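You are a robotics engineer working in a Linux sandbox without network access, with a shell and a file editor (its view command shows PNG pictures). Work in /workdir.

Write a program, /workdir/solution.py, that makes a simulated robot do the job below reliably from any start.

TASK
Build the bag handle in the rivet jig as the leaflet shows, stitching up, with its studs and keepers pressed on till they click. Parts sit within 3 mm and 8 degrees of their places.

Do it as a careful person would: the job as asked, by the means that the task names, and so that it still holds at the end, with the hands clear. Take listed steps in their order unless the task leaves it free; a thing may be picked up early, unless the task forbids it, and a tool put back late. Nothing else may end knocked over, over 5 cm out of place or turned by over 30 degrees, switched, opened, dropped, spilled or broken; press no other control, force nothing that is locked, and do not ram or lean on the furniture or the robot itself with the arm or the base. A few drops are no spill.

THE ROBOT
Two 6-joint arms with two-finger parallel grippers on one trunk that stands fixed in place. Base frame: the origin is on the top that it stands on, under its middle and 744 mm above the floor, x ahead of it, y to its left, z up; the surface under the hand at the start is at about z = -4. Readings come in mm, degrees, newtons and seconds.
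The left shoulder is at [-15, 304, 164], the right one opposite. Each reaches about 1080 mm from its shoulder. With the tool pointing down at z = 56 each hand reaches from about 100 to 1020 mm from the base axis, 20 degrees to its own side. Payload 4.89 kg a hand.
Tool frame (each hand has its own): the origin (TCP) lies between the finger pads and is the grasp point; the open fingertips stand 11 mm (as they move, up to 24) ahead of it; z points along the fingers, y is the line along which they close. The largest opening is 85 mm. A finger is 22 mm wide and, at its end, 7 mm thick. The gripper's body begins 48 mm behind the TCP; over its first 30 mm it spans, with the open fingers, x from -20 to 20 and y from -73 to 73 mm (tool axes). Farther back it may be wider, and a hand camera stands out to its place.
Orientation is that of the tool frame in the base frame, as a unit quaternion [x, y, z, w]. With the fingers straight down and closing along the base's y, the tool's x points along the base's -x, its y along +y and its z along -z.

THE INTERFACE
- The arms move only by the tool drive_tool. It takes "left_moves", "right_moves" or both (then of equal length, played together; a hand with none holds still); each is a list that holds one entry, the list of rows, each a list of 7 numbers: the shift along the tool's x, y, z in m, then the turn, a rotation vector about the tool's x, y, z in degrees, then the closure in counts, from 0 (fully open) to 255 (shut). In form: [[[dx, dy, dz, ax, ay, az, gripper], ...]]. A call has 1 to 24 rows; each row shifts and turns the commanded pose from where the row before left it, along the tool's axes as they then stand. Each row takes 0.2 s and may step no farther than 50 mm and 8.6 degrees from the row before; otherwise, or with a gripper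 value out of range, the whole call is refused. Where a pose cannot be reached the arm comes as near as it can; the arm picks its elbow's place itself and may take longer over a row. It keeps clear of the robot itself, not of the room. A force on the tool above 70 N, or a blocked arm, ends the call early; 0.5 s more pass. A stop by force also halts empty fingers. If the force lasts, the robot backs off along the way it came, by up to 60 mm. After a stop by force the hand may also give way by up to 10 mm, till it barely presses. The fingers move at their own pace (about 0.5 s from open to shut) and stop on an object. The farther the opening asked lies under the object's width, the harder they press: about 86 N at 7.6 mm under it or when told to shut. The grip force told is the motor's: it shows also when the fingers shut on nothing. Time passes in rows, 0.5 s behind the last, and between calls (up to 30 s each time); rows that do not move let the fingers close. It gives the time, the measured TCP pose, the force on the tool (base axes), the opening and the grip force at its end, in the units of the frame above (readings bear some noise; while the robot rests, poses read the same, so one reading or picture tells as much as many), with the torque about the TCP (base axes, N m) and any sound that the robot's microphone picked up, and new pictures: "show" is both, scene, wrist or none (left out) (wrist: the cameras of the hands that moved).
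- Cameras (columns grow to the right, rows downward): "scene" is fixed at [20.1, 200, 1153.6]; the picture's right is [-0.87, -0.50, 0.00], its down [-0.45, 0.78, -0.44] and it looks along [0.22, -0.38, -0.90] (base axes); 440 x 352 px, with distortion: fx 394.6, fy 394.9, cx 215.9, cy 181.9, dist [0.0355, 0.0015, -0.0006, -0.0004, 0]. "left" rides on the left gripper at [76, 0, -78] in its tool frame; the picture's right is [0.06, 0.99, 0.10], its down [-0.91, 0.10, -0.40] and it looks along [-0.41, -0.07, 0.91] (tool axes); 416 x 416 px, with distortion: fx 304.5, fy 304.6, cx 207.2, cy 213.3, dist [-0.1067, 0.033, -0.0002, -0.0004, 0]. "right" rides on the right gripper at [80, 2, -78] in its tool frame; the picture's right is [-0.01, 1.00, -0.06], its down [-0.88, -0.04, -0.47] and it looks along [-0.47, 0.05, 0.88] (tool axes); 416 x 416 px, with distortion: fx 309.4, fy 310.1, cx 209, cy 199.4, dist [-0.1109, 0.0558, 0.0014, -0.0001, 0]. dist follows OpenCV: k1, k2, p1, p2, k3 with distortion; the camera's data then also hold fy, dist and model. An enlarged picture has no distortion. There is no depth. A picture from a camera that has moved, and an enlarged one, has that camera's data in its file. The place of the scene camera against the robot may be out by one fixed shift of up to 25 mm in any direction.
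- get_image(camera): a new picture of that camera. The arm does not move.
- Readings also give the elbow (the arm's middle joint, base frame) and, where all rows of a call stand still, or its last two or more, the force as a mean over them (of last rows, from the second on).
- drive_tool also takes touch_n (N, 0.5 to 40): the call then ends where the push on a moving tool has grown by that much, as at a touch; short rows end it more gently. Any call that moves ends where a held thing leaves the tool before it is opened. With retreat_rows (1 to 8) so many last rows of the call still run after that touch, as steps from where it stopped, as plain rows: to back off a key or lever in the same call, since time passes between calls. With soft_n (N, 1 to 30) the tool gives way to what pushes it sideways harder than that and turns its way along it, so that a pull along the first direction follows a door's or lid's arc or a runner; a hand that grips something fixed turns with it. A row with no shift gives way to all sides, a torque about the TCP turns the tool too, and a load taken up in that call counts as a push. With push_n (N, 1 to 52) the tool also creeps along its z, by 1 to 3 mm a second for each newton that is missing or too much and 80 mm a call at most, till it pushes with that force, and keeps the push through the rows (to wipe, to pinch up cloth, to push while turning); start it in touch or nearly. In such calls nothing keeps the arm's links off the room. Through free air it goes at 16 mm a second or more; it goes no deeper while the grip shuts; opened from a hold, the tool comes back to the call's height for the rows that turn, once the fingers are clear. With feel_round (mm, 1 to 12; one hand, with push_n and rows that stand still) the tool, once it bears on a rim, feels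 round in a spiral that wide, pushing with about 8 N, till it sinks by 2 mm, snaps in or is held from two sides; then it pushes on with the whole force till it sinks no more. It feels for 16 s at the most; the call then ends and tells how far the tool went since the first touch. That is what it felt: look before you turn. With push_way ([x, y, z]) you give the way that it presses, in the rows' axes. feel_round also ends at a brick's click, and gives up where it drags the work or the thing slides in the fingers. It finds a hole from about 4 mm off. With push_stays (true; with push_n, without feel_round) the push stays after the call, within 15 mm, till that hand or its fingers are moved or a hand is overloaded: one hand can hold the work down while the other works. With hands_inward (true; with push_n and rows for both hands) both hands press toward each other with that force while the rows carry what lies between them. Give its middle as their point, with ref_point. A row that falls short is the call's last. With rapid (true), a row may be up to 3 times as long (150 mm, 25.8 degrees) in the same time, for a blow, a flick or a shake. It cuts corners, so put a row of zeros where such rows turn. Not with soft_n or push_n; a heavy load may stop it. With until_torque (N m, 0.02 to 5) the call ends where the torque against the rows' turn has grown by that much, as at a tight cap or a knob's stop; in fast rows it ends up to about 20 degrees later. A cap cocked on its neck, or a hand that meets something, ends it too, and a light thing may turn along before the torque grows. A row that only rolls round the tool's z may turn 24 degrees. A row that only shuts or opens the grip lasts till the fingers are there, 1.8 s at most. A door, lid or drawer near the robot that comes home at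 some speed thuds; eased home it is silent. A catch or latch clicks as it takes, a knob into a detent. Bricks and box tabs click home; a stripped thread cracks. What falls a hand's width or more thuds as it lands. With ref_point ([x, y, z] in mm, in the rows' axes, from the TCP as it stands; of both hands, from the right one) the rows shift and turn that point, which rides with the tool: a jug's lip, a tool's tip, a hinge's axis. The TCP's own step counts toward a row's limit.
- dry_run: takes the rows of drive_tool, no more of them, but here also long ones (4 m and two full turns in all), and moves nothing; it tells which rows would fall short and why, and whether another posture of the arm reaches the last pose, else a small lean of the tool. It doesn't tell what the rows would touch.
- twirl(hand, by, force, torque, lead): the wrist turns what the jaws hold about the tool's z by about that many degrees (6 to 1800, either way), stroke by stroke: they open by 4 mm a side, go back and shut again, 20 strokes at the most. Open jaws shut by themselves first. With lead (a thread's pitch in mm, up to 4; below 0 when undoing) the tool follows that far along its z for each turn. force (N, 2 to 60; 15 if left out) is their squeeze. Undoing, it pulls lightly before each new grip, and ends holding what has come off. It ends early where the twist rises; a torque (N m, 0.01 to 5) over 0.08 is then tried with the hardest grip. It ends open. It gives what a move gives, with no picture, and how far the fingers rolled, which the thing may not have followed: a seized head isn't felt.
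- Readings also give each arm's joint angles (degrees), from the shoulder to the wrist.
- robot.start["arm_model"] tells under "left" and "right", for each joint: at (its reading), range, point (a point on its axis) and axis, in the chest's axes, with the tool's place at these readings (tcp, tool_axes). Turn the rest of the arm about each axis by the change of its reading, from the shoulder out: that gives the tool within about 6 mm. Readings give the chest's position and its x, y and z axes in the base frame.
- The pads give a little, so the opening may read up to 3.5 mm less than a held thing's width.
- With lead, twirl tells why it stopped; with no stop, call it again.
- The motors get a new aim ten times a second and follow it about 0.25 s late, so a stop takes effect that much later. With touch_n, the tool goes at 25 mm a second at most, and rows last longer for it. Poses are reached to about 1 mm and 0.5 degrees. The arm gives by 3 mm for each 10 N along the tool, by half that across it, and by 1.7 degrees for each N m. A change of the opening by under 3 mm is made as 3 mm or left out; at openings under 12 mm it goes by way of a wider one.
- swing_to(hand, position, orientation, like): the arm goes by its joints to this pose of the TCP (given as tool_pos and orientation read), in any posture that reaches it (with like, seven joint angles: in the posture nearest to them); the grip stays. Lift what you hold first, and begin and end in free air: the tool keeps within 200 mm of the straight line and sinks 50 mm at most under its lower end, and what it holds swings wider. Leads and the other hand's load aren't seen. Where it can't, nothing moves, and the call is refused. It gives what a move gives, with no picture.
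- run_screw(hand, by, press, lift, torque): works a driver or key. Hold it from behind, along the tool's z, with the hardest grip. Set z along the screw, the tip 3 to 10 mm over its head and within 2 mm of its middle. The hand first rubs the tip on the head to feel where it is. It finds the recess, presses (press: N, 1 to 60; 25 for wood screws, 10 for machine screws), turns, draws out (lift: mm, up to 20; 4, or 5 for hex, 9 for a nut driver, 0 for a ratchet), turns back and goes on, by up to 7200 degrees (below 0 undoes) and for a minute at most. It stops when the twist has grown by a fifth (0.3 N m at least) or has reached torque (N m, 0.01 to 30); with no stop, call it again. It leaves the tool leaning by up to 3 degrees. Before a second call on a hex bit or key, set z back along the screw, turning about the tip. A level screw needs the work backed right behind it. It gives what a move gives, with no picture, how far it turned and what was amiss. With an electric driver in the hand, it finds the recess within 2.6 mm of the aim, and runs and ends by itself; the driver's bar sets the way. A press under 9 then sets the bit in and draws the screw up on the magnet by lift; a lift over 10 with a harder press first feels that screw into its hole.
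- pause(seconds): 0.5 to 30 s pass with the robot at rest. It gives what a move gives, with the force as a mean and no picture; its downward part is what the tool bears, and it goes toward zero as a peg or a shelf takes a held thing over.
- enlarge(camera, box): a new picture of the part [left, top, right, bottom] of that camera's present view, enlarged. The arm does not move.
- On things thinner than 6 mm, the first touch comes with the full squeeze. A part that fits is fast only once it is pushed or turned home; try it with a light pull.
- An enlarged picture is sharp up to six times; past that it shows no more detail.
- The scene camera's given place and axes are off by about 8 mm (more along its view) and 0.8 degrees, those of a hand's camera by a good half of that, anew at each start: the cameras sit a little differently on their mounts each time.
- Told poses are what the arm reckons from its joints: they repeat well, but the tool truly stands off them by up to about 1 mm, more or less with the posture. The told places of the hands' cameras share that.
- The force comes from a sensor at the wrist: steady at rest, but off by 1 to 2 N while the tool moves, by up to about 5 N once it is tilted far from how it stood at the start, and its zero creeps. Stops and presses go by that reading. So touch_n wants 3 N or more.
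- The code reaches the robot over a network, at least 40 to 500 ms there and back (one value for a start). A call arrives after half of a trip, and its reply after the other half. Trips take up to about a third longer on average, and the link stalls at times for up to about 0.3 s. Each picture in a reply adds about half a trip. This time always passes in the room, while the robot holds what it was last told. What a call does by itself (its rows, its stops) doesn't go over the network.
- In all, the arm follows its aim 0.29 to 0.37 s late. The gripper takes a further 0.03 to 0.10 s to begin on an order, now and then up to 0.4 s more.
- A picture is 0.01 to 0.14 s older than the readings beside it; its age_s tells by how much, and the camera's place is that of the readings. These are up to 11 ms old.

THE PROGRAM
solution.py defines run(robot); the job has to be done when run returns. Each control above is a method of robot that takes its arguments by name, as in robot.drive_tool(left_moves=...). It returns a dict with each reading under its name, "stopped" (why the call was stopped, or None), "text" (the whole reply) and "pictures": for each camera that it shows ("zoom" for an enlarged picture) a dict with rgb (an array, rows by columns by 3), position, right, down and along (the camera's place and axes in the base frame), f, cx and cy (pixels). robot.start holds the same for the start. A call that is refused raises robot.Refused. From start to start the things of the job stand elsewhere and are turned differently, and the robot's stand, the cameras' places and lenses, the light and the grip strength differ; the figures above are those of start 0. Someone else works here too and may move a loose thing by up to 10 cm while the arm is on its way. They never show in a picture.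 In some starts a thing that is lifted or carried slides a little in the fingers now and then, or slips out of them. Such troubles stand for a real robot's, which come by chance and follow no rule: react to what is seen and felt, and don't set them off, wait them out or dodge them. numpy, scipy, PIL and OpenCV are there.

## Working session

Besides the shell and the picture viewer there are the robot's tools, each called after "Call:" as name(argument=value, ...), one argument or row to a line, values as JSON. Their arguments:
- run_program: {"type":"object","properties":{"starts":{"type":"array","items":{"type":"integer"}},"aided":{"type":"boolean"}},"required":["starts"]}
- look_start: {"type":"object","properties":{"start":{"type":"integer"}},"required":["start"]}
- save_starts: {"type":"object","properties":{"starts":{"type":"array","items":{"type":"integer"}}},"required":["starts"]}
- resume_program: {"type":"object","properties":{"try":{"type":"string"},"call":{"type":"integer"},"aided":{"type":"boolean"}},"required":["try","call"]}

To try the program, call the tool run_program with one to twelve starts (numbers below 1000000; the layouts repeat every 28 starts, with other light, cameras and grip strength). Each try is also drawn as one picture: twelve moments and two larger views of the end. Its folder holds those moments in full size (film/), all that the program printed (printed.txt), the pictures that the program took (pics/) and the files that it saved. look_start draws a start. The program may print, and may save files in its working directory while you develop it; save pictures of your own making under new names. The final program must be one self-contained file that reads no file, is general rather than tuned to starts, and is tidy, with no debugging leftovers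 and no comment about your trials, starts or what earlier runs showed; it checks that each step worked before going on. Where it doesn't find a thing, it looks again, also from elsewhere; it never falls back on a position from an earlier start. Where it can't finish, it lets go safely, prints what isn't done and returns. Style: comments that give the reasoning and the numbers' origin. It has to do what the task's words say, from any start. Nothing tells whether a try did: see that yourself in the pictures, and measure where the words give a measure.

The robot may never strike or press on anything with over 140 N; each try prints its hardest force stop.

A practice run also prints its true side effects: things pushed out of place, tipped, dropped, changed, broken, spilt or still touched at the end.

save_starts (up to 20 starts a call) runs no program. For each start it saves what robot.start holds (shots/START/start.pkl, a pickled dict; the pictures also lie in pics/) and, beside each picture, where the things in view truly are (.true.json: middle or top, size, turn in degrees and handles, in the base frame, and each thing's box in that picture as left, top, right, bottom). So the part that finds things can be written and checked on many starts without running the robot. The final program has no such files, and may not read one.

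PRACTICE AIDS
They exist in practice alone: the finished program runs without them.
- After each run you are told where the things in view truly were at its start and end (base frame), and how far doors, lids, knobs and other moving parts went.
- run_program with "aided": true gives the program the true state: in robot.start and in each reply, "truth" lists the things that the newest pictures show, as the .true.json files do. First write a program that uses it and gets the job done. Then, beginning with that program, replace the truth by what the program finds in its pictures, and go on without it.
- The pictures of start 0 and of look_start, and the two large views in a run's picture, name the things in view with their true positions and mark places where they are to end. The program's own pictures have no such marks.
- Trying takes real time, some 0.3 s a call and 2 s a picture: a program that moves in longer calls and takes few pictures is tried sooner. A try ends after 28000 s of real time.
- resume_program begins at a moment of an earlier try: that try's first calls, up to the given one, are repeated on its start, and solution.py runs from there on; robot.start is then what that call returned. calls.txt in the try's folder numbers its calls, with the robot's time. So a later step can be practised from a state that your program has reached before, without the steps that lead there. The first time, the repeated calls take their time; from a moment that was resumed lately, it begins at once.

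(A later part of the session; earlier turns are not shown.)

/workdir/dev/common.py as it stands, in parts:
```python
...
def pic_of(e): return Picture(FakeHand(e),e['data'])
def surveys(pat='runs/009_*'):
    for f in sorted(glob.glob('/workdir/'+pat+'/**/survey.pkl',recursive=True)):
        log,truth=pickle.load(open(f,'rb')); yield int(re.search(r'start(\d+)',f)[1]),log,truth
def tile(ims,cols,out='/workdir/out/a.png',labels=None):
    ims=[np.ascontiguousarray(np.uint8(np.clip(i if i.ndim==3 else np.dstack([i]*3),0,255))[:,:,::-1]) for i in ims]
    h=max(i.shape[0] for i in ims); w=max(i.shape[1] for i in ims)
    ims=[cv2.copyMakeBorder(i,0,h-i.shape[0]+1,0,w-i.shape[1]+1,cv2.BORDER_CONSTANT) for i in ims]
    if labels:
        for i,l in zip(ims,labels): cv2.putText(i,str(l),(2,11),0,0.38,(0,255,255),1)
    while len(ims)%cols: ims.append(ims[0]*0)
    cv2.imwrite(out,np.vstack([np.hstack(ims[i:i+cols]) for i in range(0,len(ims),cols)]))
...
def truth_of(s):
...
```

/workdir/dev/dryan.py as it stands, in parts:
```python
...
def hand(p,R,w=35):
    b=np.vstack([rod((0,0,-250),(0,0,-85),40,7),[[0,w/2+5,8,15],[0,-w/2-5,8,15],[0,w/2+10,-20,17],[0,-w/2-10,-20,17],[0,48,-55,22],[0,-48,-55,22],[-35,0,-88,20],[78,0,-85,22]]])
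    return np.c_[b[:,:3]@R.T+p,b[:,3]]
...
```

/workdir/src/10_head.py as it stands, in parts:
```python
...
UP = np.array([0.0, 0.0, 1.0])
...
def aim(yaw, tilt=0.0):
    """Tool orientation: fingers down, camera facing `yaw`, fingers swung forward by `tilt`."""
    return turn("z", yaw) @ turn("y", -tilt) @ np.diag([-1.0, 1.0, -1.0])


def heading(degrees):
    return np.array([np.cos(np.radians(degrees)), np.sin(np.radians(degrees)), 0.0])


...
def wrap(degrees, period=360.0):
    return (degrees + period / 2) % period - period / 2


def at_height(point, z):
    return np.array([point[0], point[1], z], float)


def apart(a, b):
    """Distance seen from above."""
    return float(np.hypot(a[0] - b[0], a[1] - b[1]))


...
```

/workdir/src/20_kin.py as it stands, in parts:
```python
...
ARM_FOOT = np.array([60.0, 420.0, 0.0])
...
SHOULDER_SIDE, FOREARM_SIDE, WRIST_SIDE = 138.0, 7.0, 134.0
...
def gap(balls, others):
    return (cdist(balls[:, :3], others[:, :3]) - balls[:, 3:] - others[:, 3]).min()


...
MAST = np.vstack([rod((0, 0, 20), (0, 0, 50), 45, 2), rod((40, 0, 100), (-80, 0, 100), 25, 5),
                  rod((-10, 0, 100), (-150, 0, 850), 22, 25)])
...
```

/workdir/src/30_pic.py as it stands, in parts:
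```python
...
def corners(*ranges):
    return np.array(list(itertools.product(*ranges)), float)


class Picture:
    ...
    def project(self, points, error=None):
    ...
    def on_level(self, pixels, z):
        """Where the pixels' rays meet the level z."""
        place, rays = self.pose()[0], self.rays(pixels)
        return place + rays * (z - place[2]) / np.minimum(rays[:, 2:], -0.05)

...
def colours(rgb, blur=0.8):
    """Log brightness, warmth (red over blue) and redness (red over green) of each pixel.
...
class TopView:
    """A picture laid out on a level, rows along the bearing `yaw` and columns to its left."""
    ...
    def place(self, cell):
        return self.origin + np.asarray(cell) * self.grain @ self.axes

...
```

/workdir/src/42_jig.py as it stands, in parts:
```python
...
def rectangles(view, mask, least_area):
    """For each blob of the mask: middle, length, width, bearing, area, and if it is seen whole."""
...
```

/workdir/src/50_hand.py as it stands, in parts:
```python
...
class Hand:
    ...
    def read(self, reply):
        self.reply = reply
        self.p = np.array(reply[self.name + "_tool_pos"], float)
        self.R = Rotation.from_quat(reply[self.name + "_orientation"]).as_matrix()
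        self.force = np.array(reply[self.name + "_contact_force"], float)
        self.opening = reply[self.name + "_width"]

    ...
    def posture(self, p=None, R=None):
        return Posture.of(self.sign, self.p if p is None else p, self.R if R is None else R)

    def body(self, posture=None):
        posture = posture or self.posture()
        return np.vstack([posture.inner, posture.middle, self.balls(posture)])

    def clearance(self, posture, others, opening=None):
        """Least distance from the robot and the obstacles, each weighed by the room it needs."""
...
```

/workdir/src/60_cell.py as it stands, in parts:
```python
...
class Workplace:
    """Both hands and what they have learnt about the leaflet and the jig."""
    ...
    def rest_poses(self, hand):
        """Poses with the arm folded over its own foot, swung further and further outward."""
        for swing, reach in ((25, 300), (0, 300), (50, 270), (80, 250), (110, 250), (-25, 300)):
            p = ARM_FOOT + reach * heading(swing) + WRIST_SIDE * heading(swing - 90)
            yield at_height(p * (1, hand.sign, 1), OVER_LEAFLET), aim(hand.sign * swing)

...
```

```bash
cd /workdir && cat > dev/reach.py <<'E'
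exec(open('/workdir/dev/common.py').read())
class R0: pass
rb=R0(); rb.start=pickle.load(open('shots/0/start.pkl','rb'))
W=Workplace(rb)
parks={h.name:[h.body(h.posture(p,R)) for p,R in W.rest_poses(h)] for h in W.hands}
for s in range(28):
    T=truth_of(s)
    cnt=collections.Counter(t['name'].split()[-1] for t in T)
    out=[]
    for t in T:
        k=t['name'].split()[-1]
        if k not in('post','stud','keeper','tab','strip'): continue
        c=np.array(t['centre'],float)
        yaws={'post':range(0,360,20),'stud':range(0,360,20),'keeper':(t['yaw']+90,t['yaw']-90)}.get(k,(t['yaw'],t['yaw']+180))
        op={'post':20,'stud':26,'keeper':45}.get(k,40)
        res={}
        for tilt in (0,10,-10,20,-20,30,-30):
            best=(-999,)
            for h in W.hands:
                for y in yaws:
                    R=aim(y,tilt); q=h.posture(c-22*R[:,2],R); q2=h.posture(c-22*R[:,2]+70*UP,R)
                    for i,o in enumerate(parks[h.other.name]):
                        best=max(best,(round(max(-999,min(h.clearance(q,o,op),h.clearance(q2,o,op)))),h.name[0],-i))
                        if best[0]>45: break
                    if best[0]>45: break
            res[tilt]=best
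            if best[0]>36: break
        if len(res)>1: out.append(f"   {k} {c[:2]} {res}")
    print(s,dict(cnt) if sum(cnt[k] for k in('post','stud','keeper','tab','strip'))!=17 else '',*out,sep='\n' if out else ' ')
E
python3 dev/reach.py | grep -v '^$' | cut -c1-220
```

```text
0
{'strip': 3, 'tab': 2, 'post': 4, 'keeper': 2, 'stud': 5, 'leaflet': 1, 'rest': 2}
   stud [ 126. -282.] {0: (30, 'l', -4), 10: (51, 'l', -4)}
1
   strip [231. 293.] {0: (18, 'r', -1), 10: (46, 'l', 0)}
   strip [209. 345.] {0: (7, 'r', -1), 10: (14, 'r', 0), -10: (20, 'r', -1), 20: (22, 'r', 0), -20: (1, 'r', -5), 30: (20, 'r', 0), -30: (18, 'r', -5)}
   post [ 231. -321.] {0: (20, 'l', -1), 10: (41, 'l', -1)}
2 {'strip': 3, 'tab': 2, 'post': 4, 'keeper': 2, 'stud': 4, 'leaflet': 1, 'rest': 1}
3
{'strip': 3, 'tab': 2, 'post': 5, 'keeper': 2, 'stud': 4}
   strip [248. 372.] {0: (28, 'r', 0), 10: (49, 'l', 0)}
   strip [239. 312.] {0: (12, 'r', -1), 10: (27, 'r', 0), -10: (45, 'r', -1)}
   post [ 253. -366.] {0: (34, 'l', 0), 10: (47, 'r', 0)}
   keeper [ 292. -472.] {0: (-999, 'r', 0), 10: (49, 'r', 0)}
   stud [ 286. -333.] {0: (34, 'l', 0), 10: (52, 'l', 0)}
4
{'strip': 3, 'tab': 2, 'post': 4, 'keeper': 2, 'stud': 5, 'leaflet': 1, 'rest': 1}
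   post [ 202. -366.] {0: (3, 'l', -1), 10: (22, 'l', -1), -10: (22, 'l', -1), 20: (44, 'r', 0)}
   keeper [128.   0.] {0: (32, 'r', 0), 10: (51, 'l', 0)}
   stud [106. -33.] {0: (28, 'r', 0), 10: (41, 'r', 0)}
5 {'strip': 3, 'tab': 2, 'post': 4, 'keeper': 2, 'stud': 4, 'leaflet': 1, 'rest': 1}
6
   stud [ 74. -12.] {0: (-7, 'r', 0), 10: (8, 'r', 0), -10: (9, 'r', 0), 20: (21, 'r', 0), -20: (13, 'r', 0), 30: (30, 'r', 0), -30: (17, 'r', 0)}
7
{'strip': 3, 'tab': 2, 'post': 5, 'keeper': 2, 'stud': 4}
   strip [274. 380.] {0: (16, 'r', 0), 10: (63, 'l', 0)}
   strip [266. 316.] {0: (36, 'r', 0), 10: (42, 'r', 0)}
   keeper [ 151. -333.] {0: (-13, 'l', -4), 10: (-2, 'l', -1), -10: (-6, 'l', -5), 20: (-3, 'l', -1), -20: (-15, 'l', -4), 30: (-9, 'l', 0), -30: (-17, 'l', -4)}
8
   strip [254. 297.] {0: (18, 'r', 0), 10: (38, 'r', 0)}
   post [ 204. -336.] {0: (19, 'l', -1), 10: (34, 'l', -1), -10: (33, 'l', -1), 20: (56, 'r', 0)}
   post [ 229. -370.] {0: (16, 'l', 0), 10: (33, 'l', 0), -10: (26, 'l', -1), 20: (65, 'r', 0)}
   stud [ 214. -400.] {0: (4, 'l', 0), 10: (38, 'l', 0)}
   stud [ 185. -378.] {0: (15, 'l', -1), 10: (16, 'l', -1), -10: (11, 'l', -1), 20: (27, 'l', -1), -20: (22, 'l', -1), 30: (47, 'r', 0)}
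9 {'strip': 3, 'tab': 2, 'post': 1, 'keeper': 2, 'stud': 4, 'rest': 1, 'leaflet': 1}
10 {'strip': 3, 'tab': 2, 'post': 3, 'keeper': 2, 'stud': 3, 'leaflet': 1}
11
{'strip': 3, 'tab': 2, 'post': 4, 'keeper': 2, 'stud': 5, 'leaflet': 1}
   strip [291. 384.] {0: (5, 'r', -2), 10: (71, 'l', 0)}
   tab [ 187. -417.] {0: (0, 'l', -1), 10: (3, 'l', -1), -10: (3, 'l', -1), 20: (2, 'l', -1), -20: (2, 'l', -1), 30: (3, 'l', -1), -30: (3, 'l', -1)}
   tab [ 249. -433.] {0: (36, 'l', 0), 10: (27, 'l', 0), -10: (27, 'l', 0), 20: (12, 'l', 0), -20: (12, 'l', 0), 30: (37, 'l', -1)}
   stud [ 197. -318.] {0: (29, 'l', -1), 10: (28, 'l', -1), -10: (26, 'l', -1), 20: (61, 'r', 0)}
12
   strip [134. 301.] {0: (13, 'r', -4), 10: (15, 'r', -4), -10: (15, 'r', -4), 20: (17, 'r', -4), -20: (17, 'r', -4), 30: (21, 'r', -4), -30: (21, 'r', -4)}
   strip [168. 259.] {0: (8, 'r', -4), 10: (53, 'r', -4)}
   tab [ 276. -442.] {0: (29, 'l', 0), 10: (14, 'l', -2), -10: (14, 'l', -2), 20: (29, 'l', 0), -20: (29, 'l', 0), 30: (52, 'r', 0)}
   keeper [ 284. -537.] {0: (-999, 'r', 0), 10: (83, 'r', 0)}
13
{'strip': 3, 'tab': 2, 'post': 1, 'keeper': 2, 'stud': 4, 'leaflet': 1, 'rest': 1}
   tab [ 241. -317.] {0: (16, 'l', -1), 10: (17, 'l', -1), -10: (17, 'l', -1), 20: (48, 'r', 0)}
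   stud [ 227. -433.] {0: (27, 'l', 0), 10: (35, 'l', 0), -10: (32, 'l', 0), 20: (59, 'r', 0)}
14
{'strip': 3, 'tab': 2, 'post': 5, 'keeper': 2, 'stud': 4}
   strip [273. 406.] {0: (13, 'r', 0), 10: (64, 'l', 0)}
   strip [272. 344.] {0: (25, 'r', 0), 10: (15, 'r', 0), -10: (47, 'l', 0)}
   post [ 268. -375.] {0: (23, 'l', 0), 10: (57, 'r', 0)}
   keeper [ 225. -326.] {0: (17, 'l', -1), 10: (17, 'l', 0), -10: (32, 'l', -1), 20: (33, 'l', 0), -20: (14, 'r', 0), 30: (21, 'l', -4), -30: (33, 'r', 0)}
15
{'strip': 3, 'tab': 2, 'post': 1, 'stud': 2, 'leaflet': 1, 'keeper': 2}
   strip [288. 472.] {0: (-999, 'r', 0), 10: (78, 'l', 0)}
16
   strip [240. 359.] {0: (32, 'r', 0), 10: (46, 'l', 0)}
   strip [257. 290.] {0: (36, 'l', 0), 10: (40, 'r', 0)}
   tab [ 267. -406.] {0: (15, 'l', 0), 10: (21, 'l', 0), -10: (21, 'l', 0), 20: (32, 'l', 0), -20: (32, 'l', 0), 30: (39, 'r', 0)}
   post [ 233. -498.] {0: (-999, 'r', 0), 10: (38, 'r', 0)}
   post [ 156. -349.] {0: (-10, 'l', -1), 10: (7, 'l', -1), -10: (-4, 'l', -5), 20: (23, 'l', -1), -20: (-6, 'l', -1), 30: (32, 'r', 0), -30: (25, 'l', -5)}
17
   strip [145. 259.] {0: (24, 'r', -4), 10: (63, 'r', -4)}
   stud [ 254. -408.] {0: (34, 'l', 0), 10: (41, 'l', 0)}
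   post [ 175. -346.] {0: (7, 'l', -1), 10: (18, 'l', -1), -10: (4, 'l', -1), 20: (28, 'l', -1), -20: (12, 'l', -1), 30: (49, 'r', 0)}
18
   strip [106. 265.] {0: (36, 'r', -4), 10: (34, 'r', -4), -10: (34, 'r', -4), 20: (33, 'r', -4), -20: (33, 'r', -4), 30: (33, 'r', -3), -30: (33, 'r', -4)}
   tab [ 285. -471.] {0: (-999, 'r', 0), 10: (27, 'l', 0), -10: (41, 'r', 0)}
   post [ 190. -339.] {0: (23, 'l', -1), 10: (31, 'l', -1), -10: (20, 'l', -1), 20: (46, 'r', 0)}
19
   strip [197. 276.] {0: (28, 'r', -1), 10: (13, 'r', -4), -10: (13, 'r', -4), 20: (50, 'r', -4)}
   tab [ 176. -282.] {0: (-9, 'l', -1), 10: (11, 'l', -4), -10: (11, 'l', -4), 20: (69, 'r', 0)}
   tab [ 226. -311.] {0: (21, 'l', -1), 10: (48, 'r', 0)}
   strip [184. 333.] {0: (16, 'r', -1), 10: (0, 'r', -1), -10: (-3, 'r', -4), 20: (6, 'r', 0), -20: (-1, 'r', -5), 30: (18, 'r', 0), -30: (2, 'l', 0)}
   stud [ 235. -435.] {0: (35, 'l', 0), 10: (32, 'l', 0), -10: (30, 'l', 0), 20: (67, 'r', 0)}
20
   strip [270. 366.] {0: (20, 'r', 0), 10: (65, 'l', 0)}
   tab [ 291. -439.] {0: (19, 'l', 0), 10: (23, 'l', 0), -10: (44, 'r', 0)}
   stud [ 269. -484.] {0: (-999, 'r', 0), 10: (59, 'r', 0)}
   post [ 220. -304.] {0: (33, 'l', -1), 10: (42, 'r', 0)}
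21
   strip [286. 374.] {0: (14, 'r', -2), 10: (79, 'l', 0)}
   tab [ 275. -363.] {0: (16, 'l', 0), 10: (40, 'r', 0)}
   post [ 133. -296.] {0: (17, 'l', -4), 10: (47, 'l', -4)}
22
   strip [224. 316.] {0: (22, 'r', -1), 10: (15, 'r', 0), -10: (36, 'r', -1), 20: (26, 'r', 0), -20: (16, 'r', -4), 30: (28, 'r', -4), -30: (33, 'l', 0)}
   strip [226. 252.] {0: (36, 'l', 0), 10: (70, 'l', 0)}
   post [ 199. -551.] {0: (-999, 'r', 0), 10: (38, 'r', 0)}
   post [ 188. -231.] {0: (27, 'l', -1), 10: (47, 'l', -4)}
   stud [ 222. -442.] {0: (29, 'l', 0), 10: (39, 'l', 0)}
23
   strip [285. 447.] {0: (25, 'r', 0), 10: (29, 'r', 0), -10: (46, 'l', 0)}
   tab [ 218. -302.] {0: (29, 'l', -1), 10: (30, 'l', -1), -10: (-10, 'l', -1), 20: (35, 'l', -4), -20: (-2, 'l', 0), 30: (74, 'l', -4)}
24 
25
   stud [ 195. -257.] {0: (31, 'l', -1), 10: (55, 'r', 0)}
   post [ 184. -336.] {0: (17, 'l', -1), 10: (26, 'l', -1), -10: (14, 'l', -1), 20: (42, 'r', 0)}
26
   tab [ 208. -316.] {0: (22, 'l', -1), 10: (21, 'l', -1), -10: (21, 'l', -1), 20: (20, 'l', -4), -20: (19, 'l', -1), 30: (64, 'r', 0)}
   tab [ 267. -311.] {0: (21, 'l', 0), 10: (51, 'r', 0)}
   keeper [ 158. -358.] {0: (-11, 'l', -1), 10: (7, 'l', -1), -10: (-15, 'l', -5), 20: (11, 'l', -1), -20: (-13, 'l', -1), 30: (23, 'r', 0), -30: (4, 'l', -1)}
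   stud [  82. -316.] {0: (2, 'l', -4), 10: (12, 'l', -4), -10: (2, 'l', -4), 20: (24, 'l', -4), -20: (6, 'l', -4), 30: (26, 'l', -4), -30: (12, 'l', -4)}
   stud [ 304. -412.] {0: (29, 'l', -2), 10: (49, 'l', -2)}
   post [ 228. -480.] {0: (-999, 'r', 0), 10: (38, 'l', 0)}
   post [ 177. -541.] {0: (-999, 'r', 0), 10: (-999, 'r', 0), -10: (-999, 'r', 0), 20: (62, 'r', 0)}
27
{'strip': 3, 'tab': 2, 'post': 5, 'keeper': 2, 'stud': 4, 'leaflet': 1, 'rest': 2}
   keeper [ 169. -522.] {0: (-999, 'r', 0), 10: (-999, 'r', 0), -10: (-999, 'r', 0), 20: (-999, 'r', 0), -20: (-999, 'r', 0), 30: (51, 'r', 0)}
   keeper [ 226. -384.] {0: (14, 'l', 0), 10: (28, 'l', 0), -10: (20, 'l', -1), 20: (60, 'r', 0)}
   stud [ 294. -433.] {0: (23, 'l', 0), 10: (59, 'r', 0)}
   post [  64. -280.] {0: (32, 'l', -4), 10: (47, 'l', -4)}
   post [ 281. -384.] {0: (17, 'l', 0), 10: (66, 'r', 0)}
```

```bash
cd /workdir && python3 - <<'E'
import pickle
s=pickle.load(open('shots/0/start.pkl','rb'))
for k,v in s['arm_model'].items():
    print(k, v if not isinstance(v,dict) else '')
    if isinstance(v,dict):
        for a,b in v.items():
            if isinstance(b,list) and isinstance(b[0],dict):
                for j in b: print('  ',j)
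            else: print('  ',a,b)
E
cat dev/dryan.py; ls runs
```

```text
left 
   at [33.09, 13.08, 0.0, 86.89, 99.99, 90.0, 33.12]
   range [[-170.0, 170.0], [-95.0, 112.0], [0.0, 0.0], [2.0, 164.0], [-66.0, 273.0], [-170.0, 170.0], [-175.0, 175.0]]
   point [[60.0, 420.0, 0.0], [-15.3, 304.4, 0.0], [-15.3, 304.4, 0.0], [136.8, 361.6, 414.0], [460.2, 150.9, 346.2], [390.9, 44.5, 346.2], [474.7, -10.2, 246.2]]
   axis [[0.0, 0.0, -1.0], [0.5459, 0.8378, 0.0], [0.0, 0.0, 0.0], [0.5459, 0.8378, 0.0], [-0.5459, -0.8378, 0.0], [0.8378, -0.5459, 0.0005], [-0.0004, 0.0002, 1.0]]
   slides [False, False, False, False, False, False, False]
   tcp [474.8, -10.2, 104.2]
   tool_axes [[-1.0, -0.0006, -0.0004], [-0.0006, 1.0, -0.0002], [0.0004, -0.0002, -1.0]]
right 
   at [-29.83, 3.84, 0.0, 98.56, 102.45, 90.02, -29.85]
   range [[-170.0, 170.0], [-95.0, 112.0], [0.0, 0.0], [2.0, 164.0], [-66.0, 273.0], [-170.0, 170.0], [-175.0, 175.0]]
   point [[60.0, -420.0, 0.0], [128.6, -300.3, 0.0], [128.6, -300.3, 0.0], [88.2, -428.1, 424.1], [420.3, -618.5, 339.9], [483.5, -508.4, 339.9], [570.3, -558.2, 240.0]]
   axis [[0.0, 0.0, 1.0], [0.4974, 0.8675, 0.0], [0.0, 0.0, 0.0], [0.4974, 0.8675, 0.0], [-0.4974, -0.8675, 0.0], [-0.8675, 0.4974, -0.0009], [0.0006, -0.0008, -1.0]]
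   slides [False, False, False, False, False, False, False]
   tcp [570.4, -558.3, 97.9]
   tool_axes [[-1.0, -0.0004, -0.0006], [-0.0004, 1.0, -0.0008], [0.0006, -0.0008, -1.0]]
import pickle,re,glob,collections
exec(open('src/10_head.py').read()+open('src/20_kin.py').read())
np.set_printoptions(precision=0,suppress=True,linewidth=200)
out,Rp,RR,Lp,LR,jl,jr=pickle.load(open(glob.glob('runs/007_start0/**/dry.pkl',recursive=True)[0],'rb'))
O=Posture.of(-1,Rp,RR); print(O.numbers,jr,O.p-Rp, Posture.of(1,Lp,LR).numbers,jl)
def hand(p,R,w=35):
    b=np.vstack([rod((0,0,-250),(0,0,-85),40,7),[[0,w/2+5,8,15],[0,-w/2-5,8,15],[0,w/2+10,-20,17],[0,-w/2-10,-20,17],[0,48,-55,22],[0,-48,-55,22],[-35,0,-88,20],[78,0,-85,22]]])
    return np.c_[b[:,:3]@R.T+p,b[:,3]]
ok=collections.defaultdict(list);bad=collections.defaultdict(list)
for kind,top,p,R,text in out:
    def cl(q):
        P=Posture.of(1,q,R); H=np.vstack([hand(q,R),P.outer]); ob=[P.inner,MAST,np.vstack([O.inner,O.middle,O.outer])][kind]
        if kind: H=np.vstack([H,P.middle])
        D=cdist(H[:,:3],ob[:,:3])-H[:,3:]-ob[:,3]; i,j=np.unravel_index(D.argmin(),D.shape); return round(D.min()),int(i),int(j)
    if 'every' in text: ok[kind].append(min(cl(top+(p-top)*t) for t in np.linspace(0,1,20)))
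    else:
        m=re.search(r'\(row (\d): (.*?); short by ([\d.]+)',text)
        if m and m[1]=='5' and 'meet' in m[2]:
            q=p+(top-p)/np.linalg.norm(top-p)*float(m[3]); bad[kind].append(cl(q))
        elif not m or 'meet' not in m[2]: print(text)
for k in range(3): print(k,len(ok[k]),'ok',sorted(ok[k])[:14],'\n',len(bad[k]),' bad',sorted(bad[k])[::-1][:14],'median',np.median([b[0] for b in bad[k]]))
002_start1
004_start0
006_start0
007_start0
008_start26
008_start6
009_start100
009_start101
009_start102
009_start103
009_start104
009_start105
009_start106
009_start107
009_start108
009_start109
009_start110
009_start111
010_start0
010_start2
010_start7
011_start0
012_start18
012_start2
012_start7
```

```bash
cd /workdir && cat > dev/reach.py <<'E'
exec(open('/workdir/dev/common.py').read())
class R0: pass
rb=R0(); rb.start=pickle.load(open('shots/0/start.pkl','rb'))
W=Workplace(rb)
SW=(25,0,50,80,110,135,160,-25,-60,-100)
def rests(hand):
    for swing in SW:
        p = ARM_FOOT + 200 * heading(swing) + WRIST_SIDE * heading(swing - 90)
        yield at_height(p * (1, hand.sign, 1), 560), aim(hand.sign * swing)
parks={h.name:[h.body(h.posture(p,R)) for p,R in rests(h)] for h in W.hands}
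print([(sw,round(gap(b,MAST)),round((b[:,1]+b[:,3]).max()),round((b[:,0]-b[:,3]).min())) for sw,b in zip(SW,parks['left'])])
print([round(W.left.clearance(W.left.posture(p,R),parks['right'][0])) for p,R in rests(W.left)])
for s in range(28):
    T=truth_of(s)
    out=[]
    for t in T:
        k=t['name'].split()[-1]
        if k not in('post','stud','keeper','tab','strip'): continue
        c0=np.array(t['centre'],float)
        if k=='tab': c0=c0-28*heading(t['yaw'])
        yaws={'post':range(0,360,20),'stud':range(0,360,20),'keeper':(t['yaw']+90,t['yaw']-90)}.get(k,(t['yaw'],t['yaw']+180))
        op={'post':20,'stud':26,'keeper':45}.get(k,40)
        res={}
        for tilt in (0,8,16,24,32,40):
            best=(-999,)
            for h,y,sg,sh in itertools.product(W.hands,yaws,(1,-1),(0,55,-55,87,-87) if k=='strip' else (0,)):
                    if abs(sh)>60 and 'core' in t['name']: continue
                    c=c0+sh*heading(t['yaw'])
                    R=aim(y,tilt*sg); q=h.posture(c-22*R[:,2],R); q2=h.posture(c-72*R[:,2],R)
                    for i,o in enumerate(parks[h.other.name]):
                        v=round(max(-999,min(h.clearance(q,o,op),h.clearance(q2,o,op))))
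                        if v>best[0]+2: best=(v,h.name[0],SW[i],sh)
                        if best[0]>38: break
                    if best[0]>38: break
            res[tilt]=best
            if best[0]>33: break
        if len(res)>2 or (k=='strip' and (len(res)>1 or res[0][3])): out.append(f"{s}  {t['name'][:5]} {k} {c0[:2]} {res}")
    if out: print(*out,sep='\n')
E
python3 dev/reach.py | tr -d "'" | cut -c1-220
```

```text
[(25, 132, 514, -159), (0, 185, 495, -189), (50, 148, 545, -99), (80, 189, 648, -15), (110, 267, 707, -26), (135, 304, 715, -60), (160, 304, 685, -135), (-25, 194, 533, -233), (-60, 141, 629, -219), (-100, 170, 691, -180
[121, 121, 121, 121, 121, 121, 121, 121, 121, 121]
1  stitc strip [231. 293.] {0: (42, l, 25, -55)}
3  red c strip [248. 372.] {0: (47, l, 25, -55)}
3  stitc strip [239. 312.] {0: (51, l, 25, -55)}
6  silve stud [ 74. -12.] {0: (-9, l, 25, 0), 8: (5, l, 25, 0), 16: (13, l, 25, 0), 24: (27, l, 25, 0), 32: (42, l, 25, 0)}
7  red c strip [274. 380.] {0: (63, l, 25, 55)}
7  stitc strip [266. 316.] {0: (71, l, 25, -55)}
7  brass keeper [ 151. -333.] {0: (13, l, 135, 0), 8: (18, l, 135, 0), 16: (22, l, 0, 0), 24: (24, l, 0, 0), 32: (25, l, 0, 0), 40: (26, l, 25, 0)}
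8  red c strip [254. 297.] {0: (67, l, 25, -55)}
8  silve stud [ 185. -378.] {0: (26, l, 160, 0), 8: (33, l, 0, 0), 16: (44, l, 0, 0)}
11  beige strip [244. 264.] {0: (82, l, 25, -55)}
11  red c strip [291. 384.] {0: (73, l, 25, -55)}
11  stitc strip [267. 321.] {0: (75, l, 25, 55)}
11  brown tab [ 187.98 -389.02] {0: (7, l, 160, 0), 8: (12, l, 135, 0), 16: (18, l, 135, 0), 24: (23, l, 135, 0), 32: (24, l, 110, 0), 40: (25, l, 110, 0)}
12  red c strip [134. 301.] {0: (28, r, 110, 55), 8: (34, r, 160, -55)}
14  red c strip [273. 406.] {0: (62, l, 25, 55)}
14  beige strip [272. 344.] {0: (69, l, 25, -55)}
15  stitc strip [300. 418.] {0: (84, l, 25, -55)}
15  red c strip [288. 472.] {0: (78, l, 25, -55)}
16  red c strip [240. 359.] {0: (43, l, 25, 55)}
16  stitc strip [257. 290.] {0: (73, l, 25, 55)}
16  brass post [ 156. -349.] {0: (12, l, 135, 0), 8: (24, l, 160, 0), 16: (35, l, 135, 0)}
17  stitc strip [172. 215.] {0: (51, l, 25, 55)}
18  red c strip [106. 265.] {0: (59, r, 135, -55)}
18  beige strip [118. 212.] {0: (40, l, 25, -87)}
19  beige strip [197. 276.] {0: (59, l, 25, -87)}
20  red c strip [270. 366.] {0: (63, l, 25, 55)}
20  stitc strip [267. 298.] {0: (78, l, 25, -55)}
21  red c strip [286. 374.] {0: (76, l, 25, 55)}
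22  beige strip [226. 252.] {0: (65, l, 25, 55)}
22  brass post [ 199. -551.] {0: (-999,), 8: (-999,), 16: (43, r, 25, 0)}
23  red c strip [285. 447.] {0: (66, l, 25, 55)}
26  brass keeper [ 158. -358.] {0: (3, l, 135, 0), 8: (18, l, 160, 0), 16: (28, l, 135, 0), 24: (30, l, 0, 0), 32: (32, l, 0, 0), 40: (33, l, 135, 0)}
26  silve stud [  82. -316.] {0: (2, l, 110, 0), 8: (10, l, 110, 0), 16: (23, l, 110, 0), 24: (25, l, 80, 0), 32: (26, l, 80, 0), 40: (25, l, 80, 0)}
26  brass post [ 177. -541.] {0: (-999,), 8: (-999,), 16: (45, r, 25, 0)}
27  brass keeper [ 169. -522.] {0: (-999,), 8: (-999,), 16: (-999,), 24: (-999,), 32: (51, r, 25, 0)}
```

```bash
cd /workdir && cat > src/46_spot.py <<'E'
# ---------------------------------------------------------------------------------------------
# Spotting parts from afar
# ---------------------------------------------------------------------------------------------
def surroundings(view, window):
    """The median colour of the square of `window` mm round each cell."""
    size = int(window / view.grain) | 1
    offset = np.array([4.0, 0.0, 0.0])
    packed = np.uint8(((view.colours - offset) * 64 + 128.5).clip(0, 255))
    nearest = ndimage.distance_transform_edt(~view.seen, return_indices=True)[1]
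    return (cv2.medianBlur(packed[tuple(nearest)], size) - 128.0) / 64 + offset


def wood_colour(view):
    """The table's colour: it is the warmest of the large surfaces."""
    cells = view.colours[view.seen]
    return np.median(cells[np.abs(cells[:, 1] - np.percentile(cells[:, 1], 70)) < 0.08], 0)


def spot_metal(view, scale):
    """Posts, studs and keepers in a top view, each as (name, middle, bearing, trust)."""
    around, wood = surroundings(view, 48), wood_colour(view)
    bright, warm, red = np.moveaxis(view.colours - around, 2, 0)
    # Brass is warmer than wood and steel colder; either may glint. Knots are merely dark.
    contrast = np.hypot(warm / np.where(warm > 0, 0.2, 0.12), bright.clip(0) / 0.4)
    mask = ndimage.binary_fill_holes(ndimage.binary_closing((contrast > 1) & view.seen))
    found = []
    for blob in rectangles(view, mask, 40):
        length, width = blob.length / scale, blob.width / scale
        if length > 48 or not 6 < width < 26:
            continue
        distance = np.linalg.norm(view.points - blob.middle, axis=2)
        inside = mask & (distance < blob.length / 2)
        rim = view.seen & (np.abs(distance - blob.length / 2 - 7) < 3)
        if not inside.any() or not rim.any():
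            continue
        tint = (view.colours - wood)[inside].mean(0)
        if tint[1] < -0.03:
            name, size = "stud", (15, 14)
        elif length > 26 and blob.area / scale ** 2 > 270:
            name, size = "keeper", (36, 16)
        else:
            name, size = "post", (17, 14)
        # A true part is of its size and lies on plain ground.
        misfit = (((length - size[0]) / 8) ** 2 + ((width - size[1]) / 6) ** 2
                  + (view.colours[rim, 1].std() / 0.15) ** 2 + (tint[2] > tint[1] > 0) * 2)
        trust = np.exp(-misfit / 2) * min(1, contrast[inside].max() / 2.2) * (1 if blob.whole else 0.5)
        found.append((name, blob.middle, blob.yaw + 90, trust))
    return found


def find_bars(view, shade, length, width, count):
    """The best places of a bar that stands out in `shade`, each as (middle, bearing, trust)."""
    size = int(np.hypot(*shade.shape))
    shade = np.float32(np.where(view.seen, shade.clip(0, 2), np.nan))
    inner, flank = (int(round(share * width / view.grain)) for share in (0.28, 0.72))
    cells, beyond = int(length / view.grain) | 1, int(20 / view.grain)
    # A ridge all along the bar, and none just beyond its ends.
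    kernel = np.r_[np.full(beyond, -0.25 / beyond), np.full(cells, 1 / cells),
                   np.full(beyond, -0.25 / beyond)]
    yaws, scores = np.arange(0, 180, 900 / length), []
    for yaw in yaws:
        warp = cv2.getRotationMatrix2D((shade.shape[1] / 2, shade.shape[0] / 2), -yaw, 1)
        warp[:, 2] += (size - np.array(shade.shape[::-1])) / 2
        turned = cv2.warpAffine(shade, warp, (size, size), borderValue=np.nan)
        ridge = (np.minimum(np.roll(turned, inner, 1), np.roll(turned, -inner, 1))
                 - np.maximum(np.roll(turned, flank, 1), np.roll(turned, -flank, 1)))
        score = ndimage.correlate1d(np.nan_to_num(ridge.clip(0, 1), nan=0.1), kernel, axis=0)
        scores.append(cv2.warpAffine(score, warp, shade.shape[::-1], flags=cv2.WARP_INVERSE_MAP))
    best, found = np.max(scores, 0), []
    for _ in range(count):
        cell = np.unravel_index(best.argmax(), best.shape)
        found.append((view.place(cell), yaws[np.argmax([s[cell] for s in scores])], best[cell]))
        best = best * (np.linalg.norm(view.points - view.place(cell), axis=2) > 35)
    return found


def spot_leather(view, scale):
    """Strips and tabs in a top view, each as (name, middle, bearing, trust)."""
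    bright = (view.colours - surroundings(view, 200))[..., 0]
    _, warm, red = np.moveaxis(view.colours - wood_colour(view), 2, 0)
    # Each shade is about 1 or more on its leather, and 0 on wood.
    looks = {"beige": ((bright + 2 * (warm + 0.18).clip(None, 0)) / 0.2, 290, 1),
             "black": (-(warm + 0.4 * bright) / 0.25, 290, 1),
             "core": (red / 0.3, 180, 1), "tab": (red / 0.16, 56, 2)}
    found = []
    for name, (shade, length, count) in looks.items():
        for middle, yaw, trust in find_bars(view, shade, length * scale, 25 * scale, count):
            if name == "tab":  # its brass ring, yellower than all else, marks the outer end
                ends = [np.linalg.norm(view.points - middle - side * 44 * scale * heading(yaw), axis=2)
                        for side in (1, -1)]
                yellow = [(warm - red).clip(0)[view.seen & (end < 20)].sum() for end in ends]
                yaw += 180 * np.argmax(yellow)
                middle = middle - 7 * scale * heading(yaw)
            found.append((name, middle, yaw, trust))
    return found


E
cat > dev/sv2.py <<'E'
exec(open('/workdir/dev/common.py').read())
NM={'beige lining strip':'beige','red core strip':'core','stitched black top strip':'black','brown ring tab':'tab','brass rivet post':'post','brass keeper':'keeper','silver dome stud':'stud'}
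TP=collections.defaultdict(list);FP=collections.defaultdict(list);miss=[];ims=[];labs=[]
def crop(P,pt,l):
    u,v=np.int32(P.project(np.array(pt,float))); im=cv2.copyMakeBorder(P.rgb,40,40,40,40,0)[max(v,0):v+80,max(u,0):u+80]
    if im.shape[:2]==(80,80): ims.append(cv2.resize(im,(160,160))); labs.append(l)
for s,log,tr in surveys():
    tr=[t for t in tr if t['name'] in NM]
    table=min(t['foot_top_z'][0] for t in tr if 'post' in t['name']); scale=[t['size'][0] for t in tr if 'beige' in t['name']][0]/290
    got=collections.defaultdict(float)
    for i,e in enumerate(log[1:]):
        P=pic_of(e); t0=time.time()
        fp=P.on_level(corners((0,415),(0,415)),table)[:,:2]; lo=fp.min(0).clip((-60,-760),(740,760)); hi=fp.max(0).clip((-60,-760),(740,760))
        F=spot_metal(TopView(P,at_height((lo+hi)/2,table+7),(hi-lo)/2,1.5),scale); t1=time.time()
        F+=spot_leather(TopView(P,at_height((lo+hi)/2,table+22),(hi-lo)/2,3.0),scale); t2=time.time()
        for n,m,y,tru in F:
            ok=False
            for j,t in enumerate(tr):
                c=np.array(t['centre'],float)-(19.5*heading(t['yaw']) if n=='tab' else 0)
                if NM[t['name']]==n and apart(c,m)<(100 if 'strip' in t['name'] else 20):
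                    ok=True; got[j]=max(got[j],tru)
                    dy=abs(wrap(y-t['yaw']-(90 if n=='keeper' else 0),360 if n=='tab' else 180)) if n not in('post','stud') else 0
                    TP[n].append((tru,apart(c,m),dy))
                    if dy>25 and tru>.4: crop(P,m,f'yaw {n} {tru:.2f} {dy:.0f}')
            if not ok:
                FP[n].append(tru)
                if tru>0.5: crop(P,m,f'{s} {n} {tru:.2f}')
    print(s,[(NM[t['name']],t['centre'][:2],round(float(got[j]),2)) for j,t in enumerate(tr) if got[j]<.6],round(t1-t0,2),round(t2-t1,2))
for n in TP:
    a=np.array(TP[n]); print(n,len(a),np.percentile(a[:,0],[5,25,50,90]),np.percentile(a[a[:,0]>.6,1:],[50,95],axis=0).ravel(),'FP',np.sort(FP[n])[::-1][[0,1,3,8,20]])
tile(ims[:60],10,labels=labs)
E
python3 dev/sv2.py
```

```text
100 [('keeper', [372.0, -264.0], 0.0), ('post', [156.0, -349.0], 0.0)] 0.13 0.67
101 [('black', [172.0, 215.0], 0.54)] 0.22 0.93
102 [('black', [129.0, 155.0], 0.0)] 0.37 1.28
103 [] 0.19 0.77
104 [] 0.22 0.93
105 [('post', [260.0, -48.0], 0.4)] 0.22 1.13
106 [] 0.21 0.93
107 [('stud', [121.0, -68.0], 0.54)] 0.22 0.9
108 [] 0.21 1.09
109 [] 0.22 1.0
110 [('keeper', [158.0, -358.0], 0.0)] 0.24 0.94
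111 [('keeper', [169.0, -522.0], 0.22)] 0.37 0.97
beige 32 [0.45 0.67 0.88 0.98] [ 5.74  1.06 33.35  1.63] FP [0.93 0.85 0.69 0.53 0.27]
black 24 [0.43 0.64 0.78 0.95] [ 7.07  0.41 43.95  1.67] FP [0.95 0.91 0.89 0.84 0.75]
core 28 [0.27 0.68 0.93 0.98] [ 5.07  1.35 14.22  2.93] FP [0.36 0.35 0.34 0.32 0.25]
keeper 58 [0.33 0.78 0.89 0.98] [ 4.45 89.37 12.21 89.96] FP [0.73 0.64 0.59 0.47 0.29]
post 175 [0.26 0.72 0.91 0.98] [ 5.    0.   10.83  0.  ] FP [0.84 0.68 0.67 0.58 0.46]
tab 83 [0.29 0.63 0.84 0.94] [ 6.    5.84 15.3   8.43] FP [0.93 0.93 0.93 0.91 0.85]
stud 184 [0.47 0.79 0.9  0.98] [ 5.    0.   10.75  0.  ] FP [1.   0.98 0.98 0.58 0.48]
```

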